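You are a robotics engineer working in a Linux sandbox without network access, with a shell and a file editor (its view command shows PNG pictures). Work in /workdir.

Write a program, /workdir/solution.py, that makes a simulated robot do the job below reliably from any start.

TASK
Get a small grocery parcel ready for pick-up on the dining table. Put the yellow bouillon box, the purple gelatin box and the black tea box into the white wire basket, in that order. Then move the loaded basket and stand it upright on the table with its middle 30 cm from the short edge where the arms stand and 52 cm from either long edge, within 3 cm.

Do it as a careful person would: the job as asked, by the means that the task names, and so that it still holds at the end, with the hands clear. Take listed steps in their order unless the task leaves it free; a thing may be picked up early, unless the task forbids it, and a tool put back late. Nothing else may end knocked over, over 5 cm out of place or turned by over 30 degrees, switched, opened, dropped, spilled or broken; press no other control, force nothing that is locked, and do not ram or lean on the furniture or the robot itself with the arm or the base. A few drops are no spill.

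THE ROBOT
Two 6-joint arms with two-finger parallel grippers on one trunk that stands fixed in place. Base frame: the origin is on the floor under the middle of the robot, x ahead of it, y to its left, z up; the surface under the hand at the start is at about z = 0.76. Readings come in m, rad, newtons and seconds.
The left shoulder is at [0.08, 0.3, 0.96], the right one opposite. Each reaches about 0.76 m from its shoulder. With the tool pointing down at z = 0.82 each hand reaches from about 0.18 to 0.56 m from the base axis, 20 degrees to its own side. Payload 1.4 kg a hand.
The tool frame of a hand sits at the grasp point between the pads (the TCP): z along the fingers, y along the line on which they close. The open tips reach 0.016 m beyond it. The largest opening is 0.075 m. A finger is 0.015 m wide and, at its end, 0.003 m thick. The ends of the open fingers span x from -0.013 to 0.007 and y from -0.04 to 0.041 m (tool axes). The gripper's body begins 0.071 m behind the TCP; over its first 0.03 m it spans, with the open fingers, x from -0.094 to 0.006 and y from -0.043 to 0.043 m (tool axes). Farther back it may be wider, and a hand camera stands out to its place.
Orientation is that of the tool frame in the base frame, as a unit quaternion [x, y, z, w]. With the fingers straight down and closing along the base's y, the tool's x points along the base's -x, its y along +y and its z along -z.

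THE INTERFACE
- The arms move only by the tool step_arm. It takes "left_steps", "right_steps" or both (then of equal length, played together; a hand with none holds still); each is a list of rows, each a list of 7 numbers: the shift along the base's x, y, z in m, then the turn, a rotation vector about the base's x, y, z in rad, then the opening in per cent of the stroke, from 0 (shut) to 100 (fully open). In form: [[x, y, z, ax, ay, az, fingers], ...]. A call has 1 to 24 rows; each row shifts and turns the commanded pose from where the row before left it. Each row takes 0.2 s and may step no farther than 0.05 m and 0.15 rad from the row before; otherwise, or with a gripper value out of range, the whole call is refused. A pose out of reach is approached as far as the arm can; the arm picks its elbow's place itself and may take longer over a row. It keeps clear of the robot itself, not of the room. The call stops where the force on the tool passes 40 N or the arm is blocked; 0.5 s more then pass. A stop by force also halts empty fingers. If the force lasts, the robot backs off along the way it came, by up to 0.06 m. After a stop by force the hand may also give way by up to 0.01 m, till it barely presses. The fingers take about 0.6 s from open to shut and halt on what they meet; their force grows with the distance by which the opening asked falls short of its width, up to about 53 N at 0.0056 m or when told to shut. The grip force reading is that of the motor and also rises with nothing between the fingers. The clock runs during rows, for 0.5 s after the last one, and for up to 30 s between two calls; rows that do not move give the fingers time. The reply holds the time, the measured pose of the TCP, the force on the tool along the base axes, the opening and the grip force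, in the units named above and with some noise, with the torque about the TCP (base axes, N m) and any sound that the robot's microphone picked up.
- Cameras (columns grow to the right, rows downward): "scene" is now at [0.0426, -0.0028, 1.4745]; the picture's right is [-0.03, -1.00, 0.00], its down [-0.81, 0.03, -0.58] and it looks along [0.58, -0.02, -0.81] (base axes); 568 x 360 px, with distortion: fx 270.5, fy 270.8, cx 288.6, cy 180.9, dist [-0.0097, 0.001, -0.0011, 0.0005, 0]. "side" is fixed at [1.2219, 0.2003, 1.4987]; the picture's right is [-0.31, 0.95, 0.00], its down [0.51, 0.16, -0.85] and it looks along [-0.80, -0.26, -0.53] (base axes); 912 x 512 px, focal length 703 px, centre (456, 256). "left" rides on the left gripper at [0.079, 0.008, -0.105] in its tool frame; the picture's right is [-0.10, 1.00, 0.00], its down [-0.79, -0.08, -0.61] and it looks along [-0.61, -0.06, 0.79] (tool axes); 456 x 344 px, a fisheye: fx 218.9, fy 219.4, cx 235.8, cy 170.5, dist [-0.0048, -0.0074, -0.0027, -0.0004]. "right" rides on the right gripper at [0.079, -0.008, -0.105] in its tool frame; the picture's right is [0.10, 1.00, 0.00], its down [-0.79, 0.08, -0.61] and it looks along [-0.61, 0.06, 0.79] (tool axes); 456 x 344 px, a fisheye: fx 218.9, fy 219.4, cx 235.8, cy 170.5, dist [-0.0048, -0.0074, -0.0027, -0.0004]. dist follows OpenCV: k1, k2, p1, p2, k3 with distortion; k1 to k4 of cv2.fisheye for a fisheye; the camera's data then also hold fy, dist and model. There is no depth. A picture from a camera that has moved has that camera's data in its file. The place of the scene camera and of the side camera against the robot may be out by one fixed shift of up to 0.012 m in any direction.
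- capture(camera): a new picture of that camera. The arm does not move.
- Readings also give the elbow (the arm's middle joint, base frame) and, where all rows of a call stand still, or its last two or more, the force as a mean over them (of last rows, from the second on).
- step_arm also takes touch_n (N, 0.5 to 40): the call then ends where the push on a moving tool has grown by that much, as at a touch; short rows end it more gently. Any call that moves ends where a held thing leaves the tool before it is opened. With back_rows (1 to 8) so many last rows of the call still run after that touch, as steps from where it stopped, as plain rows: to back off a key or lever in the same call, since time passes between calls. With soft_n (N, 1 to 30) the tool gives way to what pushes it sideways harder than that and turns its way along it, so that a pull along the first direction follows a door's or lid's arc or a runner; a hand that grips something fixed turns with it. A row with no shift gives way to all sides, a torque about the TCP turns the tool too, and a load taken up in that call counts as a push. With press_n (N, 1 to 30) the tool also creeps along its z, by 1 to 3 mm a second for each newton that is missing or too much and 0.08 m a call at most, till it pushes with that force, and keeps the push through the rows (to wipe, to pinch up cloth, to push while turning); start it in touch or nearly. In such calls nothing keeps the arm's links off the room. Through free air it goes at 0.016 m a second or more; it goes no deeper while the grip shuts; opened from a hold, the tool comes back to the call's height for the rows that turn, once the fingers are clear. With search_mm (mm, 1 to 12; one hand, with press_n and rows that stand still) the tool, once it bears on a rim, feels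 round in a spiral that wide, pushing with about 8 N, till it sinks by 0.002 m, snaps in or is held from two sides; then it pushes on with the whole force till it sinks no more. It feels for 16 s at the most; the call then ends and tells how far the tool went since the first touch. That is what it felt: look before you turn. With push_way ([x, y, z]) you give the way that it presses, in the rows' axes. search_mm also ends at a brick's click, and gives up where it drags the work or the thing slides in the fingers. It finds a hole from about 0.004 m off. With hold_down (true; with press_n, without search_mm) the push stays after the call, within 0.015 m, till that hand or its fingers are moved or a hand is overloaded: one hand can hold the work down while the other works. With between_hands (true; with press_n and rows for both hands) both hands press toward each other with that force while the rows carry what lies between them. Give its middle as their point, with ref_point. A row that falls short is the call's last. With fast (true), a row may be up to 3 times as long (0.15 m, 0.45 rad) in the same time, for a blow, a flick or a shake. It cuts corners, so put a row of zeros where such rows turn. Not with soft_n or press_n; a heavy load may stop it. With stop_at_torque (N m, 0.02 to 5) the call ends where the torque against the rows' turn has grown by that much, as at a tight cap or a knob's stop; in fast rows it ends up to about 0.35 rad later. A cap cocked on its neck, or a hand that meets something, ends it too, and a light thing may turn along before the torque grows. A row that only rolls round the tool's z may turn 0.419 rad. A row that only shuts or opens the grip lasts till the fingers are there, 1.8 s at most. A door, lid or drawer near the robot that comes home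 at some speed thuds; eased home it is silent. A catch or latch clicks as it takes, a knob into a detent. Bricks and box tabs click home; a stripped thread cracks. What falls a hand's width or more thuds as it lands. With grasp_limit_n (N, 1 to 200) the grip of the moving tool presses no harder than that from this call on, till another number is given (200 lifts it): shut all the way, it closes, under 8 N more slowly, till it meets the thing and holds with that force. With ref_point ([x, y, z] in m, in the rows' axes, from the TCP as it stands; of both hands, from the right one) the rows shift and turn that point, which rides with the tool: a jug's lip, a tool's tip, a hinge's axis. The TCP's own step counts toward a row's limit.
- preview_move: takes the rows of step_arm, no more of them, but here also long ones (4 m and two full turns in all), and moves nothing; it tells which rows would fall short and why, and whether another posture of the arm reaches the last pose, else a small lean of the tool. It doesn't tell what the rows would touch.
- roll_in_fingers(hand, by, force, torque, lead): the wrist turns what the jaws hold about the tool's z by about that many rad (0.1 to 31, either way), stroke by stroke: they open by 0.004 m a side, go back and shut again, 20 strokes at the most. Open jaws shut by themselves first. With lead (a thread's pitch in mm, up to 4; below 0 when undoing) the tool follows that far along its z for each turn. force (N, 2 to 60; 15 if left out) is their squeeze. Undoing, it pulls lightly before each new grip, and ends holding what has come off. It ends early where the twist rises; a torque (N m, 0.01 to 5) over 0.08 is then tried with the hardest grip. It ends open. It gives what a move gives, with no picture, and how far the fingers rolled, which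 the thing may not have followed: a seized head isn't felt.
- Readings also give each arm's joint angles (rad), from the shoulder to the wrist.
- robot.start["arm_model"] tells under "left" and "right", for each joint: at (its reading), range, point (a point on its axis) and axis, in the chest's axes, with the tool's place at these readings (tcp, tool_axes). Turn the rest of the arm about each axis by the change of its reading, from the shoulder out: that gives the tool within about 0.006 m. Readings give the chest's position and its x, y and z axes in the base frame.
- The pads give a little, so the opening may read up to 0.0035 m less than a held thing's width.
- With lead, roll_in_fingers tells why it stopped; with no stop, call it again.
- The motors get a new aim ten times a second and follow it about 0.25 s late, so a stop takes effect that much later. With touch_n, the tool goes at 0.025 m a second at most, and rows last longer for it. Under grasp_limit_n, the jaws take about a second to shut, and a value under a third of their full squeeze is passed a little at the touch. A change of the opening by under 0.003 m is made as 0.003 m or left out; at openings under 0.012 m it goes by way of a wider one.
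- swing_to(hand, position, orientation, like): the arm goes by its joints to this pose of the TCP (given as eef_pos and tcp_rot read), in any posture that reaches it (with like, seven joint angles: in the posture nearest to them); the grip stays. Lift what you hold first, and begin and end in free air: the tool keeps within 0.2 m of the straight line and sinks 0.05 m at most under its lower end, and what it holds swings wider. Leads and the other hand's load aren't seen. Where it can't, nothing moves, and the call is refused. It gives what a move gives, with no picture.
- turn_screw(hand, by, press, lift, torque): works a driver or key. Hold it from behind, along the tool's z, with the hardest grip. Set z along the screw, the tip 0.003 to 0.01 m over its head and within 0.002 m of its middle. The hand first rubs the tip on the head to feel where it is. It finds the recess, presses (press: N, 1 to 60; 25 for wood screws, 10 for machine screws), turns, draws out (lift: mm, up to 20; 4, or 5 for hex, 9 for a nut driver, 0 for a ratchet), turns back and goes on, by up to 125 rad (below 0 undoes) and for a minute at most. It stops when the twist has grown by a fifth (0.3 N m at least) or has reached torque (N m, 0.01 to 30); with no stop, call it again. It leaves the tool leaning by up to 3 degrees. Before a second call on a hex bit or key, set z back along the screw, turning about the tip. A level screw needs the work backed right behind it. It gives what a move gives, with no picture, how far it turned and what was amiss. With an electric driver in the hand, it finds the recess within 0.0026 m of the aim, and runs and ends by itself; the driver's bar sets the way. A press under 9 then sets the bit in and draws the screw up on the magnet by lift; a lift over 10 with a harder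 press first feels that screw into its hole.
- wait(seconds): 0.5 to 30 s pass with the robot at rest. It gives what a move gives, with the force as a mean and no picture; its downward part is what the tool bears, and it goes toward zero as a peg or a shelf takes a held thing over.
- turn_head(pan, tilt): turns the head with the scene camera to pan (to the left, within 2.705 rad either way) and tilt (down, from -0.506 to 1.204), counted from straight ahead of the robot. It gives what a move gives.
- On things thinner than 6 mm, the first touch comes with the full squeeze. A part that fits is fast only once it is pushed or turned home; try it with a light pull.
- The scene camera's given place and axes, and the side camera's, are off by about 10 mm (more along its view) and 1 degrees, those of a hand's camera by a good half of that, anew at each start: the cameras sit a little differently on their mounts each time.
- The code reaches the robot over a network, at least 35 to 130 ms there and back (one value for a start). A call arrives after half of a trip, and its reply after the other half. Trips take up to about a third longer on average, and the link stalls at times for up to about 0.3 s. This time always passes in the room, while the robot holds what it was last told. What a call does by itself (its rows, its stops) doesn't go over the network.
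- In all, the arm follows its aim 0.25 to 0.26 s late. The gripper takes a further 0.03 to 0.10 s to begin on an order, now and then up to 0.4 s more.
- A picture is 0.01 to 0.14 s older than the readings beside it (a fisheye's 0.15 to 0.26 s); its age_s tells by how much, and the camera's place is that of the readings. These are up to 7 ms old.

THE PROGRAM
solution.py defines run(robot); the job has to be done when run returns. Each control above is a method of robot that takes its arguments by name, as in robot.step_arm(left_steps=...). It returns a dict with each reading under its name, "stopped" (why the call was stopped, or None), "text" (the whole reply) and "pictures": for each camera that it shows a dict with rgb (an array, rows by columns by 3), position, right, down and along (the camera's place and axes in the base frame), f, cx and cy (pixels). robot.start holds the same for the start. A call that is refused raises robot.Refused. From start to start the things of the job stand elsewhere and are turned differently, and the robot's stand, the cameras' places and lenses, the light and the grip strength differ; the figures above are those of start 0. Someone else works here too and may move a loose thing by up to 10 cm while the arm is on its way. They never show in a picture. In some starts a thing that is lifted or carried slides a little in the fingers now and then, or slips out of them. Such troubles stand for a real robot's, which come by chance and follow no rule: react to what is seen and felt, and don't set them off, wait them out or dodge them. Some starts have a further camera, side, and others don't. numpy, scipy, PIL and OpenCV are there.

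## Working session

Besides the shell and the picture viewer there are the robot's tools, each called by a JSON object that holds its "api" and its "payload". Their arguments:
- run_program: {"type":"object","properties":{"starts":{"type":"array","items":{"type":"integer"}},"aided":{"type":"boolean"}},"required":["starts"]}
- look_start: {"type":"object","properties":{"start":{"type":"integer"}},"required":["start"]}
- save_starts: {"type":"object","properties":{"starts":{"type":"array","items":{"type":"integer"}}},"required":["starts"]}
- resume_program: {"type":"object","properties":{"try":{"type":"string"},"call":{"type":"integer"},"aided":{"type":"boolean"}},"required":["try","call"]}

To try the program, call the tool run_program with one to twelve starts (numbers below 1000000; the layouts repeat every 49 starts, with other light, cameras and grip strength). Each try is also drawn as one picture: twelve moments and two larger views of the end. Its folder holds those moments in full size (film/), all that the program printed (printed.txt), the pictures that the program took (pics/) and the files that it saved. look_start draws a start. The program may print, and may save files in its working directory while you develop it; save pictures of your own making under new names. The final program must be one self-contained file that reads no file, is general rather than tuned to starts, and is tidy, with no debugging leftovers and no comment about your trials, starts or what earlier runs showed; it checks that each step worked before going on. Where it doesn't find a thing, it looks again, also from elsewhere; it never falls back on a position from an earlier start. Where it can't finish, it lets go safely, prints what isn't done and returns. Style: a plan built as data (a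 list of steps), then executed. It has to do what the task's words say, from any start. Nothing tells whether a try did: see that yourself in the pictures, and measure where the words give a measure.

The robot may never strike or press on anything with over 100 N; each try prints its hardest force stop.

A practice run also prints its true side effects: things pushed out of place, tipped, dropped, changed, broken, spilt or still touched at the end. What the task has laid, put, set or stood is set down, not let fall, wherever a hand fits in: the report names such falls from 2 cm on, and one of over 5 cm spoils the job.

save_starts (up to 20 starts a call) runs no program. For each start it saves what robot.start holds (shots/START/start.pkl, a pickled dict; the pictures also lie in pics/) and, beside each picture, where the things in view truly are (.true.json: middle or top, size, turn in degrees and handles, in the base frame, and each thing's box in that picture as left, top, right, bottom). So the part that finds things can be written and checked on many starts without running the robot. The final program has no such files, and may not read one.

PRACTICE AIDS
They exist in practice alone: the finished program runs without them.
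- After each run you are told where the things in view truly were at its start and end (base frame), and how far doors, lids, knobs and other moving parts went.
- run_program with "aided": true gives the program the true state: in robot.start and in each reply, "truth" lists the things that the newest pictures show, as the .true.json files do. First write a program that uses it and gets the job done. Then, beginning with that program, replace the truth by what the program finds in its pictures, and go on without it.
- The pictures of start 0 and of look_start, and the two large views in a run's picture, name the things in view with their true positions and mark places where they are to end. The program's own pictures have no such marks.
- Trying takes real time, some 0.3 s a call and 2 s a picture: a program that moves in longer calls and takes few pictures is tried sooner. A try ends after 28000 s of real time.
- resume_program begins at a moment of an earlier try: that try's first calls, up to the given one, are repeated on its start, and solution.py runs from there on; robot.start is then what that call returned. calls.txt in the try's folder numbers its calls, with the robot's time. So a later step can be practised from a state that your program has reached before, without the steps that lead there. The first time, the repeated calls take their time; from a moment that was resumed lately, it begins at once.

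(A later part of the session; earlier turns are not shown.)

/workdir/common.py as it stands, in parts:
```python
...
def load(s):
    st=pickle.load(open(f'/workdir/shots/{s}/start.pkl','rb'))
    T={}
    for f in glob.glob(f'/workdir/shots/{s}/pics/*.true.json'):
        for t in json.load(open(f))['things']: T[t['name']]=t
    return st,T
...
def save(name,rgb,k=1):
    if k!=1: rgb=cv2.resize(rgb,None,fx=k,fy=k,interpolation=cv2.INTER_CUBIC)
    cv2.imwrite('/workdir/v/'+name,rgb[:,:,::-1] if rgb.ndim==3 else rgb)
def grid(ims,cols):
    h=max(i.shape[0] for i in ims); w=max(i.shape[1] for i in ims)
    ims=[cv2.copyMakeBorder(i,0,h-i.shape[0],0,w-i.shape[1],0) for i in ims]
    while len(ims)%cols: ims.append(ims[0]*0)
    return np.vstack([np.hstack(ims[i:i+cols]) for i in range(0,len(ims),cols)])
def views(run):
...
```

```bash
cd /workdir; cat src/e_plans.py
```

```text
# ---------------------------------------------------------------------------- planning

STANDOFF = 0.045
FINGER_PLAY = 0.0045
DETOUR_COST = 3.5
HANDY_PLACE = np.array([0.45, 0.0])
FINGERTIP = np.array([-0.001, 0.0, 0.013])
HANDLE_GAP, HANDLE_STANDOFF, CARRY_HEIGHT = 0.04, 0.045, 0.022
CAMERA_AT, CAMERA_WAY = np.array([0.079, 0.0, -0.105]), np.array([-0.35, 0.0, 0.937])


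class Options:
    """Arrays with one row for each option, among them its cost, which are sifted together."""

    def __init__(self, **columns):
        self.__dict__.update(columns)

    def __len__(self):
        return np.size(self.cost)

    def __add__(self, other):
        return Options(**{name: np.concatenate([column, getattr(other, name)]) for name, column in vars(self).items()})

    def __getitem__(self, rows):
        return Options(**{name: column[rows] for name, column in vars(self).items()})

    def costing(self, extra, **columns):
        """The same options with a further cost and further columns."""
        return Options(**{**vars(self), **columns, "cost": self.cost + extra})

    def ranked(self):
        """The feasible options, the cheapest first."""
        return self[np.argsort(self.cost)[:np.isfinite(self.cost).sum()]]

    def sifted(self, extra_cost, enough):
        """Ranked after adding a cost that is slow to reckon, for only as many options as needed."""
        options, done = self.ranked()[:8000], 0
        while done < len(options) and np.isfinite(options.cost[:done]).sum() < enough:
            options.cost[done:done + 800] += extra_cost(options[done:done + 800])
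            done += 800
        return options[:done].ranked()

    def varied(self, keys):
        """Of ranked options, the first for each row of keys."""
        return self[np.sort(np.unique(np.round(keys), axis=0, return_index=True)[1])]

    def drawn(self, count):
        """Random options, the cheap ones more often."""
        chance = np.cumsum(1 / (2 + self.cost - self.cost.min(initial=np.inf)) ** 2)
        return self[np.searchsorted(chance, RNG.random(count) * chance.max(initial=0))]


def barred(condition):
    return np.where(condition, np.inf, 0.0)


def tightness(room):
    """The cost of passing with this much room."""
    return 3 * (np.maximum(ROOMY - room, 0) / (ROOMY - SAFE)) ** 2 + barred(~(room > SAFE))


def reach_cost(arm, tools):
    """The cost of a series of tool poses (first axis): infinite out of reach, high near its limits."""
    joints = arm.joints(tools)
    return sum(np.where(within_limits(joints, margin).all(0), 0.0, penalty)
               for margin, penalty in ((0.04, np.inf), (0.06, 0.5), (0.09, 0.3)))


def room_cost(space, tools, gap):
    """The cost of how little room the gripper has at a series of tool poses (first axis)."""
    centres, radii = gripper_spheres(gap)
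    return tightness((space.distance(place(tools, centres)) - radii).min((0, 2)))


def descent(tools):
    """The straight way down to tool poses."""
    return np.stack([shifted(tools, rise * UP) for rise in (STANDOFF, 0)])


def release_gap(width):
    return np.minimum(width + 0.016, MAX_GAP)


def viewpoints(arm, space, target):
    """Raised postures from which the hand's camera sees a point, the near and well-aimed first."""
    joints = RNG.uniform([-0.9, -0.6, 0.6, 0.0, 0.6, -1.7], [1.3, 1.1, 2.4, 1.45, 2.5, 1.7], (60000, 6))
    tools = arm.tool(joints)
    sight = target - place(tools, CAMERA_AT[None])[:, 0]
    aim = (sight * (tools[:, :3, :3] @ CAMERA_WAY)).sum(1) / norm(sight)
    astray = (tools[:, 0, 3] < 0.25) | (tools[:, 1, 3] * SIDE[arm.hand] < -0.07) | (tools[:, 2, 3] < 0.96)
    options = Options(joints=joints, cost=10 * norm(sight) + 10 * (1 - aim) + barred(astray | (aim < 0.92)))
    return options.sifted(lambda part: barred(~arm.is_raised(part.joints, MAX_GAP) | (
        arm.clearance(space, part.joints, MAX_GAP) < 1.5 * ROOMY)), 1000)


def holds(size, count, square=False):
    """Ways to hold a resting box from above, as tool poses in its frame.

    A thin box may also be approached askew; the closing fingers then turn it square.
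    """
    quarters = [k for k in range(4) if size[1 - k % 2] < MAX_GAP - 2 * FINGER_PLAY]
    quarter = RNG.choice(quarters or [0], count if quarters else 0)
    count, length, width = len(quarter), size[quarter % 2], size[1 - quarter % 2]
    tilt = np.radians(RNG.uniform(-30, 70, count))
    along = RNG.uniform(-1, 0.6, count) * np.maximum(length / 2 - 0.02, 0)
    depth = np.minimum(RNG.uniform(0.01, 0.024, count), size[2] - 0.016 - SAFE - 0.002)
    play = RNG.uniform(0.016, 0.03, count)
    askew = RNG.uniform(-1, 1, (count, 3)) * np.radians([24, 0, 35]) * (RNG.random((count, 3)) < 0.4)
    askew *= (width < 0.04)[:, None] * (not square)
    at = pose(turn=quarter[:, None] * UP * np.pi / 2) @ pose(np.stack([along, 0 * along, size[2] / 2 - depth], -1))
    down = tool_pose((0, 0, 0), 0.0, tilt)
    cost = (along / 0.025) ** 2 + 80 * (0.024 - depth) + 0.5 * tilt ** 2 + 4 * norm(askew) + 40 * (0.03 - play)
    return Options(hold=at @ down, approach=at @ pose(turn=askew) @ down, width=width, cost=cost,
                   gap=np.minimum(width + play + 0.05 * norm(askew), MAX_GAP))


def picks(arm, space, box, options):
    """Those of the holds that the arm can take on a box, or each on a box of its own."""
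    pick = box.pose @ options.approach
    options = options.costing(reach_cost(arm, descent(pick)), pick=pick).ranked()
    centres, radii = gripper_spheres(options.gap)
    play = (Block(np.eye(4), box.size).distance(place(options.approach, centres)) - radii).min(-1)
    return options.costing(room_cost(space, descent(options.pick), options.gap) + barred(play < FINGER_PLAY)).ranked()


def puts(arm, space, options, spots, count=30000):
    """Pairs of one of the holds and one of the spots at which the arm can set the box down."""
    options, spots = (each.drawn(count if len(options) and len(spots) else 0) for each in (options, spots))
    put = spots.pose @ options.hold
    options = options.costing(spots.cost + reach_cost(arm, descent(put)), spot=spots.pose, put=put).ranked()
    return options.costing(room_cost(space, options.put[None], release_gap(options.width))).ranked()


def basket_spots(space, size):
    """Where a box can stand in the basket."""
    x, y, yaw = RNG.uniform([-0.06, -0.14, -np.pi], [0.06, 0.14, np.pi], (15000, 3)).T
    spots = space.basket @ flat_pose(x, y, yaw, BASKET_FLOOR + size[2] / 2)
    footprint = Block(spots, size).footprint()
    room = np.minimum(-beyond_wall(space.basket, footprint), space.beside(footprint)).min(-1)
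    return Options(pose=spots, cost=tightness(room - 0.002)).ranked()


def elbow_room(space, block):
    """How far boxes that stand on the table are from its edges and from the other things."""
    footprint = block.footprint()
    room = np.minimum(beyond_wall(space.basket, footprint), space.beside(footprint))
    return np.minimum(room, space.on_table(footprint)).min(-1)


def table_spots(space, size):
    """Where a box can stand on the table."""
    x, y, yaw = RNG.uniform([0.25, -0.55, -np.pi], [0.7, 0.55, np.pi], (8000, 3)).T
    spots = flat_pose(x, y, yaw, TABLE_Z + size[2] / 2)
    return Options(pose=spots, cost=tightness(elbow_room(space, Block(spots, size)) / 2)).ranked()


def ways_in(arms, space, box, detour_cost):
    """Varied ways to set a box into the basket: from where it stands, or after a detour for a new hold."""
    spots, ways = basket_spots(space, box.size), []
    for number, arm in enumerate(arms):
        anywhere = holds(box.size, 3000, square=True)
        for detour, options in enumerate([picks(arm, space, box, holds(box.size, 8000)),
                                          anywhere.costing(detour_cost, pick=anywhere.hold)]):
            found = puts(arm, space, options, spots)
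            ways.append(found.costing(0, arm=np.full(len(found), number), detour=np.full(len(found), bool(detour))))
    ways = sum(ways[1:], ways[0]).ranked()
    heading = np.arctan2(ways.put[:, 0, 1], ways.put[:, 1, 1])
    return ways.varied(np.c_[ways.spot[:, :2, 3] / 0.02, heading / 0.5, ways.detour])[:450]


def crowding(earlier, earlier_size, later, later_size):
    """For each pair of ways in, the cost of how near the later box and its gripper come to the earlier box."""
    centres, radii = gripper_spheres(release_gap(later.width))
    points = np.concatenate([place(later.put, centres), Block(later.spot, later_size).footprint()], 1)
    radii = np.r_[radii, np.zeros(points.shape[1] - len(radii))]
    rows = [(Block(spot, earlier_size).distance(points) - radii).min(-1) for spot in earlier.spot]
    return np.minimum(tightness(np.reshape(rows, (len(earlier), len(later))) - 0.002), 30)


def leaving_room(ways, sizes):
    """The first box's ways in, ranked by what the up to two later boxes will cost after them as well."""
    later = [(options, size) for options, size in zip(ways[1:], sizes[1:]) if len(options)]
    costs = [options.cost + crowding(ways[0], sizes[0], options, size) for options, size in later]
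    if len(later) == 2:
        between = crowding(*later[0], *later[1])
        costs = [np.reshape([first + (between + second).min(1) for first, second in zip(*costs)], costs[0].shape)]
    return ways[0].costing(costs[0].min(1) if costs else 0).ranked()


def detours(arms, space, box, wanted):
    """Ways to stand a box on the table such that one of the wanted holds can be taken on it there."""
    stages, ways = table_spots(space, box.size), []
    if len(stages):
        stages, wanted = stages.drawn(12000), wanted.drawn(12000)
        wanted = wanted.costing(stages.cost - wanted.cost.min(), pose=stages.pose)
        stages = [picks(arm, space, Block(each.pose, box.size), each)
                  for number, arm in enumerate(arms) for each in [wanted[wanted.arm == number]]]
        stages = sum(stages[1:], stages[0])
    for number, arm in enumerate(arms):
        found = puts(arm, space, picks(arm, space, box, holds(box.size, 8000)), stages)
        ways.append(found.costing(0, arm=np.full(len(found), number), detour=np.full(len(found), True)))
    return sum(ways[1:], ways[0]).ranked()


def plan_transfers(arms, space, boxes, detour_cost):
    """Ranked picks and puts that take the first of the boxes into the basket, or a step nearer to it."""
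    ways = [ways_in(arms, space.plus(*(other for other in boxes if other is not box)), box,
                    detour_cost if box is boxes[0] else DETOUR_COST) for box in boxes]
    ways = leaving_room(ways, [box.size for box in boxes])
    direct = ways[~ways.detour]
    if len(ways) and ways.detour[0]:
        return detours(arms, space.plus(*boxes[1:]), boxes[0], ways[ways.detour][:10])[:5] + direct
    return direct


def awkwardness(arm, space, box):
    """How far boxes on the table are from lying where the arm can easily take them."""
    out = box.middle[..., :2] - ARM_BASE[arm.hand][:2]
    in_line = np.abs((out * box.pose[..., :2, box.size[:2].argmax()]).sum(-1)) / norm(out)
    beyond = norm(out) - 0.44 - 0.24 * in_line ** 2
    return np.maximum(beyond, 0.2 * beyond) + np.maximum(0.06 - elbow_room(space, box), 0)


def pushed(box, contact, travel):
    """The poses of a box while a fingertip that sticks to it at a point moves along (base frame)."""
    spread = (0.33 * norm(box.size[:2])) ** 2
    lever = coordinates(box.pose, contact).T[..., None] * [[1], [1], [0]]
    poses = [np.broadcast_to(box.pose, travel.shape[:-1] + (4, 4))]
    for _ in range(6):
        arm = (poses[-1][..., :3, :3] @ lever)[..., 0]
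        turn = np.cross(arm, travel / 6) / (spread + norm(arm) ** 2)[..., None]
        poses.append(moved(poses[-1], np.concatenate([travel / 6 - np.cross(turn, arm), turn], -1)))
    return np.array(poses[::2])


def pushes(arm, space, box, count=40000):
    """Low pushes with the shut fingertips that leave a box easier to take."""
    quarter = RNG.integers(0, 4, count)
    half, face = box.size[quarter % 2] / 2, box.size[1 - quarter % 2] / 2
    height = np.minimum(RNG.uniform(0.016, 0.03, count), np.minimum(0.8 * half, box.size[2] - 0.008))
    side = box.pose @ pose(turn=quarter[:, None] * UP * np.pi / 2)
    contact = place(side, np.stack([-half, RNG.uniform(-1, 1, count) * (face - 0.012),
                                    height - box.size[2] / 2], -1)[:, None])[:, 0]
    slant, length = np.radians(RNG.uniform(-28, 28, count)), RNG.uniform(0.02, 0.09, count)
    travel = (side @ pose(turn=slant[:, None] * UP))[:, :3, 0] * length[:, None]
    out = contact - ARM_BASE[arm.hand]
    tool = tool_pose(contact, np.arctan2(out[:, 1], out[:, 0]) + RNG.uniform(-0.7, 0.7, count),
                     RNG.uniform(0, 1.15, count), RNG.uniform(-1.7, 1.7, count)) @ pose(-FINGERTIP)
    touch, start = shifted(tool, -0.005 * side[:, :3, 0]), shifted(tool, -0.024 * side[:, :3, 0])
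    tools = np.array([shifted(start, 1.6 * STANDOFF * UP), start,
                      *(shifted(touch, share * travel) for share in np.linspace(0, 1, 4))])
    options = Options(tools=tools.swapaxes(0, 1), boxes=pushed(box, contact, travel).swapaxes(0, 1),
                      cost=reach_cost(arm, tools) + slant ** 2).ranked()
    after = Block(options.boxes[:, -1], box.size)
    gain = awkwardness(arm, space, box) - awkwardness(arm, space, after)
    options = options.costing(-40 * gain + barred(gain < 0.01) + tightness(elbow_room(space, after) + 0.005))

    def cost(part):
        tools, boxes = part.tools.swapaxes(0, 1), part.boxes.swapaxes(0, 1)
        centres, radii = gripper_spheres(0.0)
        room = Block(boxes[[0, 0, 0, 1, 2, 3]], box.size).distance(place(tools, centres)) - radii
        tips = centres[:, 2] > 0.01
        fouls = (room[..., ~tips].min(-1) < np.minimum(room[..., tips].min(-1), SAFE)).any(0)
        return room_cost(space, tools, 0.0) + barred(fouls | (room[:2].min((0, 2)) < SAFE))

    return options.sifted(cost, 30)


def handle_holds(end, count):
    """Ways to pinch the handle at one end (1 or -1), as tool poses in the basket's frame."""
    along, lean, tilt = RNG.uniform([-0.03, 0.45, -1.25], [0.03, 0.95, 1.25], (count, 3)).T
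    at = pose(np.stack([along, np.full(count, end * HANDLE_OUT), np.full(count, HANDLE_Z)], -1),
              -end * lean[:, None] * [1, 0, 0])
    hold = at @ tool_pose((0, 0, 0), np.pi * RNG.integers(0, 2, count), tilt) @ pose((0, 0, 0.004))
    return Options(hold=hold, cost=(along / 0.012) ** 2 + 8 * (lean - np.pi / 4) ** 2 + 0.3 * tilt ** 2)


def basket_path(start, end, count):
    """The basket's poses on a level, straight way at carrying height."""
    return shifted(between(start, end, count), CARRY_HEIGHT * UP)


def hindrance(baskets, box):
    """How much a basket at these poses hinders: by standing far from the arms or in the way to a box."""
    base = min(ARM_BASE.values(), key=lambda base: norm(box.middle - base))
    way = box.middle + np.linspace(-0.25, 0.06, 8)[:, None] * (box.middle - base) / norm(box.middle - base)
    return (norm(baskets[..., :2, 3] - HANDY_PLACE) + 0.1 * np.abs(wrap(yaw_of(baskets), np.pi))
            + 3 * np.maximum(0.11 - beyond_wall(baskets, way).min(-1), 0))


def handier_places(space, box):
    """Places where the basket would hinder clearly less, away from the pick-up place."""
    x, y, turn = RNG.uniform([0.4, -0.3, -0.3], [0.62, 0.3, 0.3], (1500, 3)).T
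    baskets = flat_pose(x, y, yaw_of(space.basket) + turn)
    gain = hindrance(space.basket, box) - hindrance(baskets, box)
    at_goal = norm((baskets - space.table)[:, :2, 3]) < 0.08
    return Options(pose=baskets, cost=-40 * gain + barred((gain < 0.05) | at_goal)).ranked()


def pick_up_places(space):
    """The basket at the pick-up place, turned as little as may be, or failing that part of the way there."""
    share, turn = lattice([1, 0.6, 0.3], np.radians(np.arange(-60, 61, 15))).T
    middle = space.basket[:2, 3] + share[:, None] * (space.table - space.basket)[:2, 3]
    return Options(pose=flat_pose(*middle.T, yaw_of(space.basket) + turn), cost=np.abs(turn) + 40 * (1 - share)).ranked()


def plan_carry(arms, space, targets):
    """The cheapest of the targets that both hands can carry the basket to, with their holds; or None."""
    back, plans = pose((0, 0, -HANDLE_STANDOFF)), []
    for i in range(len(targets)):
        target, grips = targets.pose[i], {}
        baskets = np.array([space.basket, *basket_path(space.basket, target, 5), target])
        room = space.without_basket().beside(place(baskets, WIRE_POINTS)).min(-1)
        if room.min() < min(room[0] - 0.002, 2 * SAFE) or space.on_table(place(target, WIRE_POINTS)).min() < SAFE:
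            continue
        for arm in arms:
            options = handle_holds(SIDE[arm.hand] * np.sign(space.basket[1, 1]), 1500)
            tools = baskets[:, None] @ options.hold
            tools = np.concatenate([tools[:1] @ back, tools, tools[-1:] @ back])
            options = options.costing(reach_cost(arm, tools), tools=tools.swapaxes(0, 1)).sifted(
                lambda part: room_cost(space.without_basket(), part.tools.swapaxes(0, 1), HANDLE_GAP)
                + room_cost(space, part.tools[None, :, 0], HANDLE_GAP), 1)
            if len(options):
                grips[arm.hand] = options[0]
        if len(grips) == len(arms):
            plans.append((targets.cost[i] + sum(grip.cost for grip in grips.values()), target, grips))
        if len(plans) == 4:
            break
    return min(plans, key=lambda plan: plan[0])[1:] if plans else None
```

```bash
cd /workdir; cat src/h_job.py aid1.py aid2.py build_aid.sh dog.py mock.py common.py
```

```text
# ---------------------------------------------------------------------------- the job

BOX_GRIP, HANDLE_GRIP = 16, 30
ATTEMPTS = 10


class Job:
    """The steps of the job. Each one looks, plans, acts and looks again until its end is reached."""

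    def __init__(self, robot):
        self.rig = Rig(robot)
        self.world = World(self.rig)
        self.arms = list(self.rig.arms.values())

    def go(self, hand, joints, space=None, load=None):
        """Take an arm to a posture along a free route."""
        rig = self.rig
        gap = rig.opening[hand] if load is None else rig.gap(hand)
        for _ in range(3):
            route = rig.arms[hand].route(space or self.world.space(), rig.aim[hand], joints, gap, load)
            if route is not None:
                return rig.travel(hand, route)
        raise Trouble(f"there is no free way for the {hand} arm")

    def hover(self, hand, tool, space=None, load=None):
        """Take a hand to a true pose along a free route."""
        joints = self.rig.arms[hand].joints(tool)
        if not within_limits(joints, 0.01):
            raise Trouble(f"a pose is out of the {hand} arm's reach")
        self.go(hand, joints, space, load)
        self.rig.trim([hand])

    def park(self, hands=SIDE):
        for hand in hands:
            if norm(self.rig.aim[hand] - PARKED) > 0.01:
                self.go(hand, PARKED)

    def look_at(self, hand, point):
        """Look at a point with a hand's camera, from above everything on the table."""
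        self.park(set(SIDE) - {hand})
        views = viewpoints(self.rig.arms[hand], self.world.space(), point)
        if len(views):
            self.go(hand, views.costing(0.7 * norm(views.joints - HOME_JOINTS)).ranked().joints[0])
            self.world.look(hand)

    def survey(self):
        self.park()
        self.world.look("scene")

    def calibrate(self):
        rig = self.rig
        rig.glide({hand: shifted(rig.tool(hand), (0.965 - rig.tool(hand)[2, 3]) * UP) for hand in SIDE}, 0.03)
        for hand in SIDE:
            rig.travel(hand, [rig.aim[hand], PARKED], 0.04)
        if not rig.calibration.relocate(rig.picture("scene")):
            raise Trouble("no basket")
        self.world.look("scene")
        for hand in SIDE:
            views = viewpoints(rig.arms[hand], self.world.space(), rig.calibration.basket()[:3, 3] + 0.08 * UP)
            joints = views.joints[rig.arms[hand].tool(views.joints)[:, 2, 3] > 1.0]
            chosen = [joints[norm(joints - PARKED).argmin()]]
            for _ in range(6):
                chosen.append(joints[norm(joints[:, None] - np.array(chosen)).min(1).argmax()])
            while chosen:
                nearest = chosen.pop(norm(np.array(chosen) - rig.aim[hand]).argmin())
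                rig.travel(hand, [rig.aim[hand], nearest], 0.04)
                rig.calibration.track(rig.picture(hand))
            rig.travel(hand, [rig.aim[hand], PARKED], 0.04)

    def pack(self, name):
        world, detour_cost = self.world, DETOUR_COST
        for _ in range(ATTEMPTS):
            try:
                self.survey()
                if world.is_packed(name):
                    return
                self.look_at(min(SIDE, key=lambda hand: norm(world.boxes[name].middle - ARM_BASE[hand])),
                             world.boxes[name].middle)
                detour_cost += self.advance(name, detour_cost)
            except Trouble as trouble:
                print(f"{name}: {trouble}")
                self.let_go()
        raise Trouble(f"the {name} is not in the basket")

    def advance(self, name, detour_cost):
        """Do the most useful thing toward getting a box into the basket."""
        world = self.world
        waiting = [name] + [other for other in world.boxes if other != name and not world.is_packed(other)]
        box = world.boxes[name]
        ways = plan_transfers(self.arms, world.space(*waiting), [world.boxes[each] for each in waiting], detour_cost)
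        if not len(ways) or ways.cost[0] > 4 + 2 * len(waiting):
            space = world.space(*filter(world.is_packed, world.boxes))
            carry = plan_carry(self.arms, space, handier_places(space, box))
            if carry:
                note("shift", ways.cost[:1], carry[0][:2, 3])
                self.carry(*carry)
                return 0
        if len(ways):
            self.transfer(name, ways[0])
            return 5 * ways.detour[0]
        options = [pushes(arm, world.space(name), box) for arm in self.arms]
        if not any(map(len, options)):
            raise Trouble("it cannot be taken where it is")
        number = np.argmin([each.cost.min(initial=np.inf) for each in options])
        self.push(self.arms[number].hand, name, options[number][0])
        return 0

    def confirm(self, hand, name, expected):
        """Look once more from close by; the small shift and turn of the box since the plan was made."""
        basket = self.world.basket
        self.world.look(hand)
        found = self.world.boxes[name]
        if stride(basket, self.world.basket) > 0.012 or stride(expected.pose, found.pose) > 0.025:
            raise Trouble("things are not where they were")
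        return found.pose @ inv(expected.pose)

    def transfer(self, name, way):
        rig, world, hand = self.rig, self.world, self.arms[way.arm].hand
        box = world.boxes[name]
        note("transfer", name, hand, way)
        self.park(set(SIDE) - {hand})
        rig.fingers([hand], way.gap)
        self.hover(hand, shifted(way.pick, STANDOFF * UP))
        pick = self.confirm(hand, name, box) @ way.pick
        rig.glide({hand: shifted(pick, STANDOFF * UP)})
        rig.glide({hand: pick})
        rig.trim([hand])
        note("down", rig.miss(hand))
        if rig.miss(hand) > 0.008:
            raise Trouble("the fingers did not get down beside it")
        rig.fingers([hand], 0.0, grasp_limit_n=BOX_GRIP)
        if abs(rig.gap(hand) - way.width) > 0.006:
            raise Trouble("the fingers did not close on it")
        rig.glide({hand: shifted(pick, STANDOFF * UP)})
        load = world.held(hand, name, Block(inv(way.hold), box.size))
        self.hover(hand, shifted(way.put, STANDOFF * UP), world.space(name), load)
        load = world.held(hand, name, load)
        rig.glide({hand: shifted(way.put, -0.002 * UP)})
        note("set", rig.miss(hand))
        rig.fingers([hand], release_gap(way.width))
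        world.boxes[name] = Block(way.spot, box.size)
        rig.glide({hand: shifted(way.put, STANDOFF * UP)})
        world.look(hand)
        note("put", name, way.spot)

    def push(self, hand, name, way):
        rig = self.rig
        box = self.world.boxes[name]
        self.park(set(SIDE) - {hand})
        rig.fingers([hand], 0.0, grasp_limit_n=BOX_GRIP)
        self.hover(hand, way.tools[0])
        above, start, touch, *_, end = self.confirm(hand, name, box) @ way.tools
        rig.glide({hand: start})
        rig.trim([hand])
        rig.glide({hand: touch}, 0.006)
        rig.glide({hand: end}, 0.006)
        self.world.boxes[name] = Block(way.boxes[-1], box.size)
        self.world.look(hand)
        note("push", name, box.pose, way.boxes[-1], way.tools)
        self.retreat(hand, shifted(end, (touch - end)[:3, 3] * 0.02 / stride(touch, end)))
        self.world.look(hand)

    def retreat(self, hand, tool):
        self.rig.glide({hand: tool})

    def carry(self, target, grips):
        rig, world = self.rig, self.world
        start, back = world.basket, pose((0, 0, -HANDLE_STANDOFF))
        self.park()
        rig.fingers(SIDE, HANDLE_GAP)
        for hand in SIDE:
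            self.hover(hand, start @ grips[hand].hold @ back)
            world.look(hand)
        if stride(start, world.basket) > 0.015:
            raise Trouble("the basket is not where it was")
        start = world.basket
        rig.glide({hand: start @ grips[hand].hold @ back for hand in SIDE})
        rig.glide({hand: start @ grips[hand].hold for hand in SIDE})
        rig.trim(SIDE)
        rig.fingers(SIDE, 0.0, grasp_limit_n=HANDLE_GRIP)
        note("handles", [rig.gap(hand) for hand in SIDE], [float(grips[hand].cost) for hand in SIDE])
        if not all(0.003 < rig.gap(hand) < 0.016 for hand in SIDE):
            raise Trouble("the fingers did not close on the handles")
        path = basket_path(start, target, int(stride(start, target) / 0.01) + 2)
        rig.glide({hand: path[0] @ grips[hand].hold for hand in SIDE}, 0.005)
        rig.trim(SIDE, 0.004)
        rig.trace({hand: path @ grips[hand].hold for hand in SIDE})
        world.look("scene")
        rig.glide({hand: shifted(target, -0.003 * UP) @ grips[hand].hold for hand in SIDE}, 0.004)
        rig.trim(SIDE, 0.004)
        rig.fingers(SIDE, HANDLE_GAP)
        world.carried(target)
        rig.glide({hand: target @ grips[hand].hold @ back for hand in SIDE})
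        note("carried", target)

    def deliver(self):
        world = self.world
        for _ in range(ATTEMPTS):
            try:
                self.survey()
                if norm((world.basket - world.table)[:2, 3]) < 0.012:
                    return
                space = world.space(*filter(world.is_packed, world.boxes))
                carry = plan_carry(self.arms, space, pick_up_places(space))
                if not carry:
                    raise Trouble("its handles are out of reach")
                self.carry(*carry)
            except Trouble as trouble:
                print(f"basket: {trouble}")
                self.let_go()
        raise Trouble("the basket is not at the pick-up place")

    def let_go(self):
        rig = self.rig
        for hand in SIDE:
            self.world.look(hand)
            if rig.opening[hand] == 0:
                rig.fingers([hand], min(rig.gap(hand) + 0.03, MAX_GAP))

import pickle
NAMES=['bouillon box','box of gelatin','box of black tea']
SPY=[None]
class Spy:
    def __init__(s,robot): s.r=robot; s.start=robot.start; s.log=[('start',None,robot.start)]; s.T={t['name']:t for t in robot.start.get('truth',[])}; s.Refused=robot.Refused; SPY[0]=s
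    def __getattr__(s,name):
        def f(**k):
            r=getattr(s.r,name)(**k); s.log.append((name,k,r))
            for t in r.get('truth',[]): s.T[t['name']]=t
            for l in r['text'].split('\n'):
                if 'heard' in l or 'reach' in l: print('  !',len(s.log)-1,l[:120])
            return r
        return f
def xy(T): return f'({T[0,3]:.3f},{T[1,3]:.3f},{np.degrees(yaw_of(T)):.0f})'
def tr(n): t=SPY[0].T[n]; return f"({t['centre'][0]},{t['centre'][1]},{t['yaw']:.0f}) z{t['centre'][2]} t{t.get('tilt')}"
def note(kind,*a):
    i=len(SPY[0].log)-1
    if kind=='transfer': w=a[2]; print(i,a[0][-7:],a[1],f"c{w.cost:.1f}{'T' if w.detour else ''} tilt {np.degrees(np.arccos(-w.put[2,2])):.0f} askew",np.degrees(twist(inv(w.hold)@w.approach)[3:]).round(),end=' ')
    elif kind in('down','set'): print(kind,round(a[0]*1000,1),end=' ')
    elif kind=='put': print('put',xy(a[1]),tr(a[0]))
    elif kind=='push': print(i,'push',xy(a[1]),'->',xy(a[2]),tr(a[0]),'len %.3f'%stride(a[3][2],a[3][-1]))
    elif kind=='carried': print(i,'carried',xy(a[0]),tr('freezer basket'))
    else: print(i,kind,*[np.round(x,3) for x in a])
class Fallen(Exception): pass
class World:
    def __init__(s,rig):
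        s.rig=rig; s.boxes={}; s.table=flat_pose(.62,-.02,0); s.moving=None; s.seen={}
    @property
    def basket(s): return s.rig.calibration.basket()
    def space(s,*without): return Space(s.table,s.basket,[b for n,b in s.boxes.items() if n not in without])
    def is_packed(s,n): return beyond_wall(s.basket,s.boxes[n].middle[None])[0]<0
    def carried(s,target):
        c=s.rig.calibration; c.state[36:]=target[0,3],target[1,3],yaw_of(target); c.loosen_basket(.008,.02)
    def look(s,cam):
        v=s.rig.picture(cam); c=s.rig.calibration; T=SPY[0].T; c.loosen_basket(.001,.003); b=T['freezer basket']
        if np.hypot(*(s.basket[:2,3]-b['centre'][:2]))>(.04 if not s.boxes else .008) and b['centre'][2]<.847 and s.boxes and np.sum(c.state[:6]**2)>0:
            print(len(SPY[0].log)-1,'BASKET',xy(s.basket),tr('freezer basket')); s.carried(flat_pose(*b['centre'][:2],np.radians(b['yaw'])+np.pi*np.round((c.state[38]-np.radians(b['yaw']))/np.pi)))
        if s.boxes and b['centre'][2]<.847: c.track(v)
        t=T.get('dining table')
        if t: p=t.get('top') or t['centre']; s.table=flat_pose(p[0],p[1],np.radians(t['yaw']+90))@pose((-.72,0,0))
        for n in NAMES:
            t=T[n]; new=Block(flat_pose(*t['centre'][:2],np.radians(t['yaw']),t['centre'][2]),np.array(t['size']))
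            if n in s.boxes and norm(new.middle-s.boxes[n].middle)>.012 and not s.is_packed(n): print(len(SPY[0].log)-1,'MOVED',n[-7:],xy(s.boxes[n].pose),tr(n))
            s.boxes[n]=new
            if t.get('tilt',0)>25 and not s.is_packed(n) and cam=='scene': raise Fallen(n+tr(n))
    def held(s,h,n,load):
        s.rig.picture(h); t=SPY[0].T[n]; got=np.linalg.inv(s.rig.tool(h))@np.r_[t['centre'],1]
        print('held',((got[:3]-load.middle)*1000).round().astype(int),t.get('tilt'),end=' '); return load
def run(robot):
    job=Job(Spy(robot))
    try:
        job.calibrate()
        for n in NAMES: job.pack(n)
        job.deliver()
    except (Trouble,Fallen) as e: print('END',e); job.rig.picture('left'); job.rig.picture('right')
    finally: pickle.dump((SPY[0].log,job.rig.calibration.state),open('log.pkl','wb'))
cd /workdir; cat src/a_geometry.py src/b_camera.py src/d_space.py src/e_plans.py src/f_rig.py > core.py; cat core.py src/h_job.py aid1.py aid2.py dog.py > solution.py
import os as _os, sys as _sys, threading as _th, time as _time
def _watch(cpu=420, wall=1500):
    t0=_time.monotonic()
    while _time.process_time()<cpu and _time.monotonic()-t0<wall: _th.Event().wait(2)
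    print('WATCHDOG',_time.process_time(),_time.monotonic()-t0,flush=True)
    import ctypes
    ctypes.pythonapi.PyThreadState_SetAsyncExc(ctypes.c_ulong(_MAIN),ctypes.py_object(KeyboardInterrupt))
    _th.Event().wait(20); _os._exit(3)
_run=run
def run(robot):
    global _MAIN
    _MAIN=_th.get_ident()
    _th.Thread(target=_watch,daemon=True).start()
    return _run(robot)
import sys,signal,importlib.util
from common import *; from kin import *
class Mock:
    class Refused(Exception): pass
    def __init__(s,n):
        s.start,T=load(n); s.start['truth']=list(T.values()); s.n=0; s.pics=0; s.held={}; s.start['text']=''
        s.p={h:np.array(s.start[h+'_eef_pos']) for h in SIDE}; s.R={h:Rot.from_quat(s.start[h+'_tcp_rot']) for h in SIDE}; s.g={h:.075 for h in SIDE}
    def rep(s):
        r=dict(s.start); r['pictures']={}; s.n+=1; assert s.n<3000
        for h in SIDE: r[h+"_eef_pos"]=list(s.p[h]); r[h+'_tcp_rot']=list(s.R[h].as_quat()); r[h+'_finger_gap']=s.g[h]; r[h+'_joint angles']=list(np.insert(ik(h,s.p[h],s.R[h].as_matrix())[0],2,0))
        return r
    def tool(s,h): T=np.eye(4); T[:3,:3]=s.R[h].as_matrix(); T[:3,3]=s.p[h]; return T
    def step_arm(s,**k):
        for h in SIDE:
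            rows=k.get(h+'_steps') or []; assert len(rows)<=24; json.dumps(rows)
            for r in rows:
                assert np.linalg.norm(r[:3])<=.05 and np.linalg.norm(r[3:6])<=.15 and 0<=r[6]<=100
                s.p[h]=s.p[h]+r[:3]; s.R[h]=Rot.from_rotvec(r[3:6])*s.R[h]; T=s.tool(h)
                if r[6]>0: s.g[h]=r[6]*.00075; s.held.pop(h,None)
                elif h not in s.held:
                    s.g[h]=0
                    for t in s.start['truth']:
                        if 'centre' not in t: continue
                        c=np.array(t['centre']); d=np.linalg.norm(c-s.p[h]); B=np.eye(4); B[:3,3]=c; B[:3,:3]=Rot.from_euler('z',t['yaw'],degrees=True).as_matrix()
                        if 'box' in t['name'] and d<.06: s.g[h]=t['size'][1]; s.held[h]=t,np.linalg.inv(T)@B
                        if t['name']=='freezer basket' and s.p[h][2]>.9 and s.p[h][2]<.95 and d<.23: s.g[h]=.006; s.held[h]=t,np.linalg.inv(T)@B
                if h in s.held: t,G=s.held[h]; B=T@G; t['centre']=B[:3,3].round(3).tolist(); t['yaw']=np.degrees(np.arctan2(B[1,0],B[0,0]))
                q,sl,mg=ik(h,s.p[h],s.R[h].as_matrix())
                if sl<0 or mg<0: print('  mock: out of reach',h,s.p[h],sl,mg)
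        return s.rep()
    def wait(s,seconds): return s.rep()
    def capture(s,camera): s.pics+=1; return dict(text='',stopped=None,truth=s.start['truth'],pictures={camera:s.start['pictures'][camera]})
signal.alarm(120)
sp=importlib.util.spec_from_file_location('sol','/workdir/solution.py'); m=importlib.util.module_from_spec(sp); sp.loader.exec_module(m)
os.makedirs('/tmp/mock',exist_ok=True); os.chdir('/tmp/mock')
if os.environ.get('BLIND'): m.Calibration.track=lambda *a:True
for n in sys.argv[1:]:
    r=Mock(int(n)); m.run(r); print('MOCK OK',n,'calls',r.n,'pics',r.pics)
import json,glob,pickle,os,numpy as np,cv2
np.set_printoptions(precision=4,suppress=True,linewidth=170)
def load(s):
    st=pickle.load(open(f'/workdir/shots/{s}/start.pkl','rb'))
    T={}
    for f in glob.glob(f'/workdir/shots/{s}/pics/*.true.json'):
        for t in json.load(open(f))['things']: T[t['name']]=t
    return st,T
STARTS=sorted(int(x) for x in os.listdir('/workdir/shots'))
def save(name,rgb,k=1):
    if k!=1: rgb=cv2.resize(rgb,None,fx=k,fy=k,interpolation=cv2.INTER_CUBIC)
    cv2.imwrite('/workdir/v/'+name,rgb[:,:,::-1] if rgb.ndim==3 else rgb)
def grid(ims,cols):
    h=max(i.shape[0] for i in ims); w=max(i.shape[1] for i in ims)
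    ims=[cv2.copyMakeBorder(i,0,h-i.shape[0],0,w-i.shape[1],0) for i in ims]
    while len(ims)%cols: ims.append(ims[0]*0)
    return np.vstack([np.hstack(ims[i:i+cols]) for i in range(0,len(ims),cols)])
def views(run):
    from core import View,Calibration,SIDE
    log,state=pickle.load(open(f'/workdir/runs/{run}/log.pkl','rb')); c=Calibration(); c.state=state; out=[]
    for i,(name,k,r) in enumerate(log):
        if name!='capture': last=r; continue
        h=k['camera']; v=View(h,r['pictures'][h],np.delete(last[h+'_joint angles'],2) if h in SIDE else None)
        if h!='side': v.pose=c.camera(v)
        v.last=last; v.i=i; v.truth={t['name']:t for t in r.get('truth',[])}; out.append(v)
    return c,out,log
```

```bash
cd /workdir; ls runs | tr '\n' ' '; cat > m1.py <<'E'
from common import *
import sys
c,vs,log=views(sys.argv[1])
print([(v.i,v.camera) for v in vs])
sel=[v for v in vs if v.i in map(int,sys.argv[2].split(','))] if len(sys.argv)>2 else vs
ims=[]
for v in sel:
    im=v.rgb.astype(np.uint8).copy(); cv2.putText(im,f'{v.i} {v.camera}',(5,15),0,.5,(0,255,0),1); ims.append(im)
save('m.png',grid(ims,int(sys.argv[3]) if len(sys.argv)>3 else 4))
E
python3 m1.py 010_start0 | tail -1
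```

```text
004_start0 004_start10 004_start7 005_start0 006_start1 007_start0 007_start10 007_start7 008_start16 008_start25 008_start31 009_start10 009_start2 009_start25 010_start0 010_start1 010_start12 010_start13 010_start29 010_start32 010_start4 010_start41 010_start48 010_start6 010_start7 010_start9 011_start13 011_start26 011_start62 [(4, 'scene'), (5, 'scene'), (7, 'left'), (9, 'left'), (11, 'left'), (13, 'left'), (15, 'left'), (17, 'left'), (19, 'left'), (23, 'right'), (25, 'right'), (27, 'right'), (29, 'right'), (31, 'right'), (33, 'right'), (35, 'right'), (37, 'scene'), (39, 'left'), (43, 'left'), (48, 'left'), (54, 'left'), (58, 'left'), (61, 'scene'), (62, 'scene'), (64, 'right'), (68, 'right'), (73, 'right'), (77, 'right'), (81, 'right'), (84, 'scene'), (85, 'scene'), (87, 'right'), (92, 'left'), (95, 'right'), (104, 'scene'), (113, 'scene'), (115, 'right'), (119, 'right'), (127, 'right'), (132, 'right'), (136, 'right'), (138, 'scene'), (140, 'right'), (143, 'right'), (148, 'right'), (153, 'right'), (157, 'right'), (159, 'scene'), (160, 'scene'), (163, 'left'), (168, 'right'), (178, 'scene'), (187, 'scene')]
```

```bash
cd /workdir; python3 m1.py 010_start0 5,39,43,48,54,58,64,68,73,77,81,115,119,127,148,153,157,159,178,187 4 >/dev/null
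```

```text
(no output)
```

View /workdir/v/m.png

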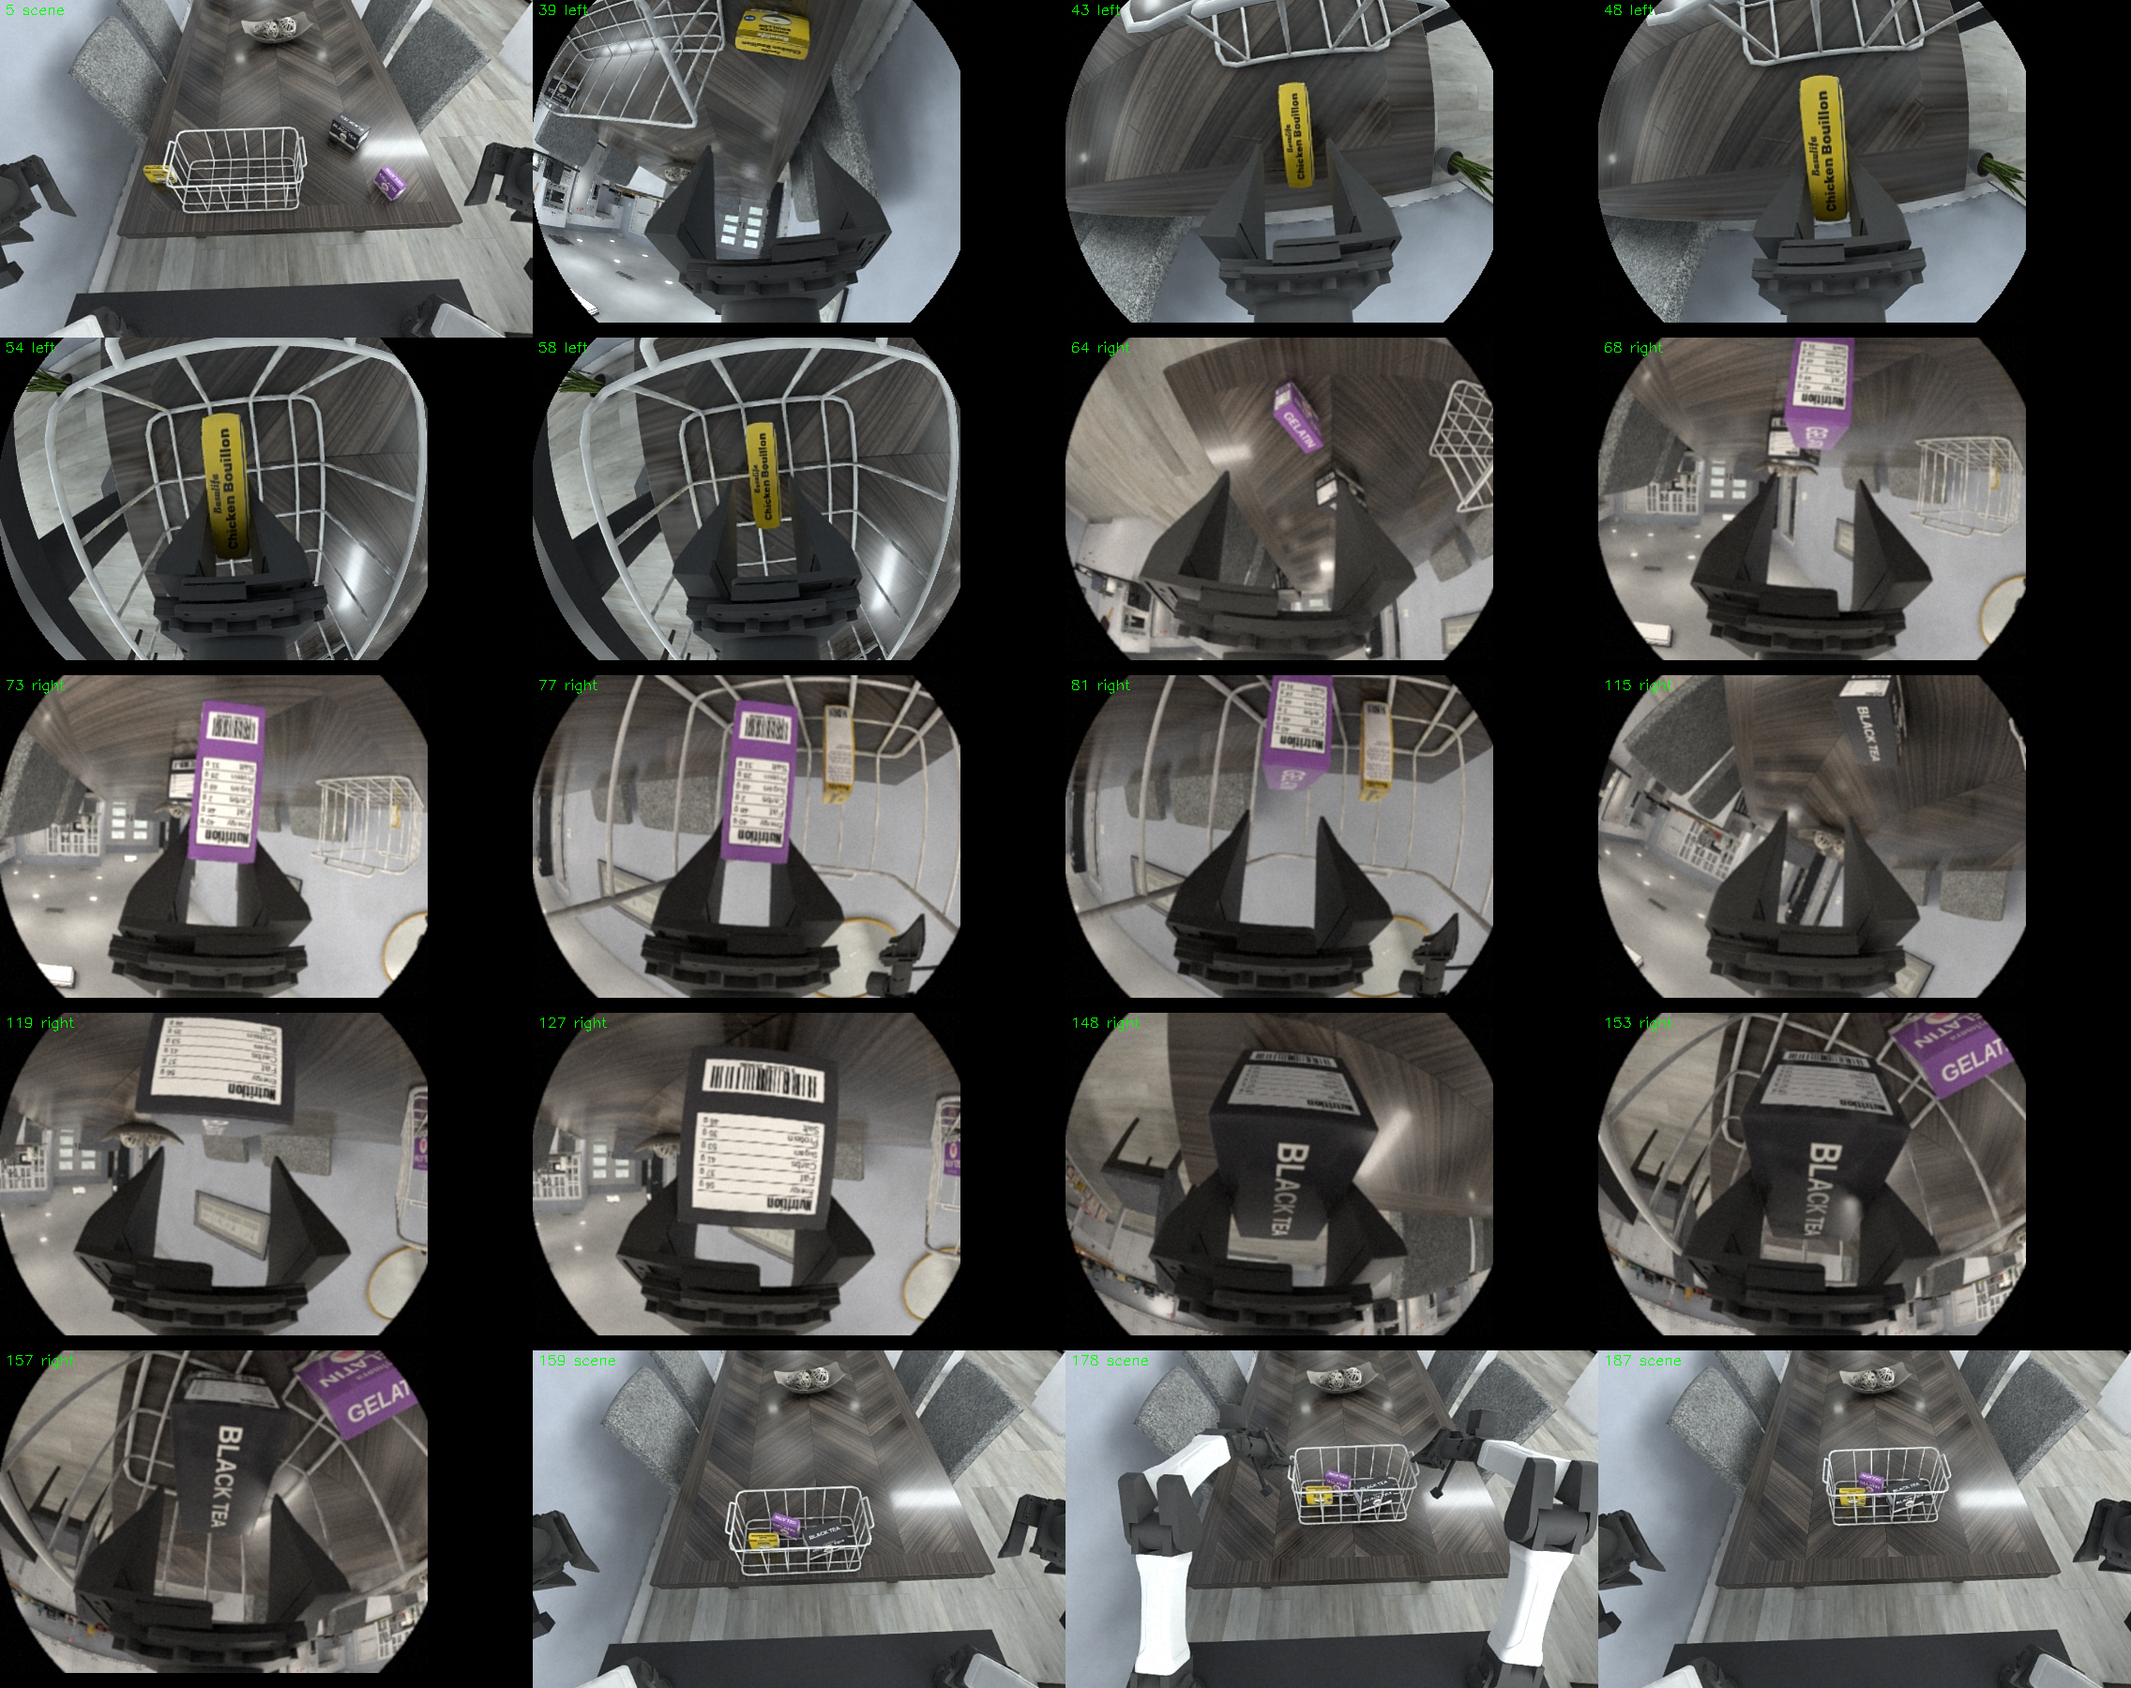

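```bash
cd /workdir; cat t6.py | head -30; python3 -c "
import pickle
t=pickle.load(open('tex.pkl','rb'))
print(type(t)); print({k:(v.shape if hasattr(v,'shape') else type(v)) for k,v in t.items()})"; cat t7.py; ls v | head -50
```

```text
from common import *; from core import *
NAMES=['bouillon box','box of gelatin','box of black tea']; k=.001
FACES={'top':([1,0,0],[0,-1,0],[0,0,1]),'front':([1,0,0],[0,0,-1],[0,-1,0]),'back':([-1,0,0],[0,0,-1],[0,1,0]),'endp':([0,1,0],[0,0,-1],[1,0,0]),'endm':([0,-1,0],[0,0,-1],[-1,0,0])}
acc={}; SV=[]
for s in STARTS:
    st,T=load(s)
    for cam in ('side','scene'):
        v=View(cam,st['pictures'][cam]); f=search_basket(v,np.diag([0.03, 0.03, 0.02, 0.03, 0.03, 0.1]) ** 2); b=T['freezer basket']
        if not f.good or f.share<.6: continue
        v.pose=flat_pose(*b['centre'][:2],np.radians(b['yaw']))@inv(f.pose); SV.append((s,cam,v.pose))
        px,ok=v.project(place(flat_pose(*b['centre'][:2],np.radians(b['yaw'])),WIRE_POINTS[WIRE_POINTS[:,2]==BASKET_RIM])); white=sample(v.rgb,px[ok]); white=white[white.sum(1)>np.percentile(white.sum(1),50)].mean(0)
        for n in NAMES:
            t=T[n]; B=flat_pose(*t['centre'][:2],np.radians(t['yaw']),TABLE_Z+t['size'][2]/2); sz=np.array(t['size'])
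            for fn,(a,d,nn) in FACES.items():
                a,d,nn=map(np.array,(a,d,nn)); w,h=abs(a)@sz,abs(d)@sz; G=lattice(np.arange(-h/2+k/2,h/2,k),np.arange(-w/2+k/2,w/2,k)); P=place(B,G[:,:1]*d+G[:,1:]*a+nn*sz/2)
                e=v.pose[:3,3]-P.mean(0); cs=B[:3,:3]@nn@e/norm(e); px,ok=v.project(P)
                if cs>.3 and ok.all(): acc.setdefault((n,fn),[]).append((cs*v.focal[0]/norm(e),(sample(v.rgb,px)/white*220).reshape(round(h/k),round(w/k),3)))
tex={}; ims=[]
for n in NAMES:
    for fn in FACES:
        L=sorted(acc[(n,fn)],key=lambda a:-a[0])[:11]; tex[n,fn]=np.median([l[1] for l in L],0); ims.append(cv2.resize(np.clip(tex[n,fn],0,255).astype(np.uint8),None,fx=2.5,fy=2.5))
pickle.dump((tex,SV),open('tex.pkl','wb')); save('a.png',grid(ims,5))
<class 'tuple'>
from common import *; from core import *
for run in ('009_start10','009_start2','009_start25'):
  log,st=pickle.load(open(f'runs/{run}/log.pkl','rb'))
  rd=lambda r,h:pose(r[h+'_eef_pos'],Rotation.from_quat(r[h+'_tcp_rot']).as_rotvec())
  for h in SIDE:
    cmd=rd(log[0][2],h); R=[]
    for i,(n,k,r) in enumerate(log[:112]):
        if n=='step_arm' and h+'_steps' in k:
            Q=[inverse(h,cmd)]
            for row in k[h+'_steps']: cmd=moved(cmd,np.array(row[:6])); Q.append(inverse(h,cmd))
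            Q=np.array(Q); d=Q[-1]-Q[max(len(Q)-5,0)]; e=inverse(h,rd(r,h))-Q[-1]
            if len(Q)>4: R.append((d,e))
    D=np.array([x[0] for x in R]); E=np.degrees([x[1] for x in R])
    print(run,h,' | '.join(f"{np.median(E[D[:,j]>.02,j]):.2f} {np.median(E[D[:,j]<-.02,j]):.2f} sd {np.std(E[D[:,j]>.02,j]):.2f}" for j in range(6)))
a.png
a0.png
a24.png
a6.png
b.png
m.png
m1.png
m2.png
m3.png
m4.pngTraceback (most recent call last):
  File "<string>", line 4, in <module>
    print(type(t)); print({k:(v.shape if hasattr(v,'shape') else type(v)) for k,v in t.items()})
                                                                                     ^^^^^^^
AttributeError: 'tuple' object has no attribute 'items'
```

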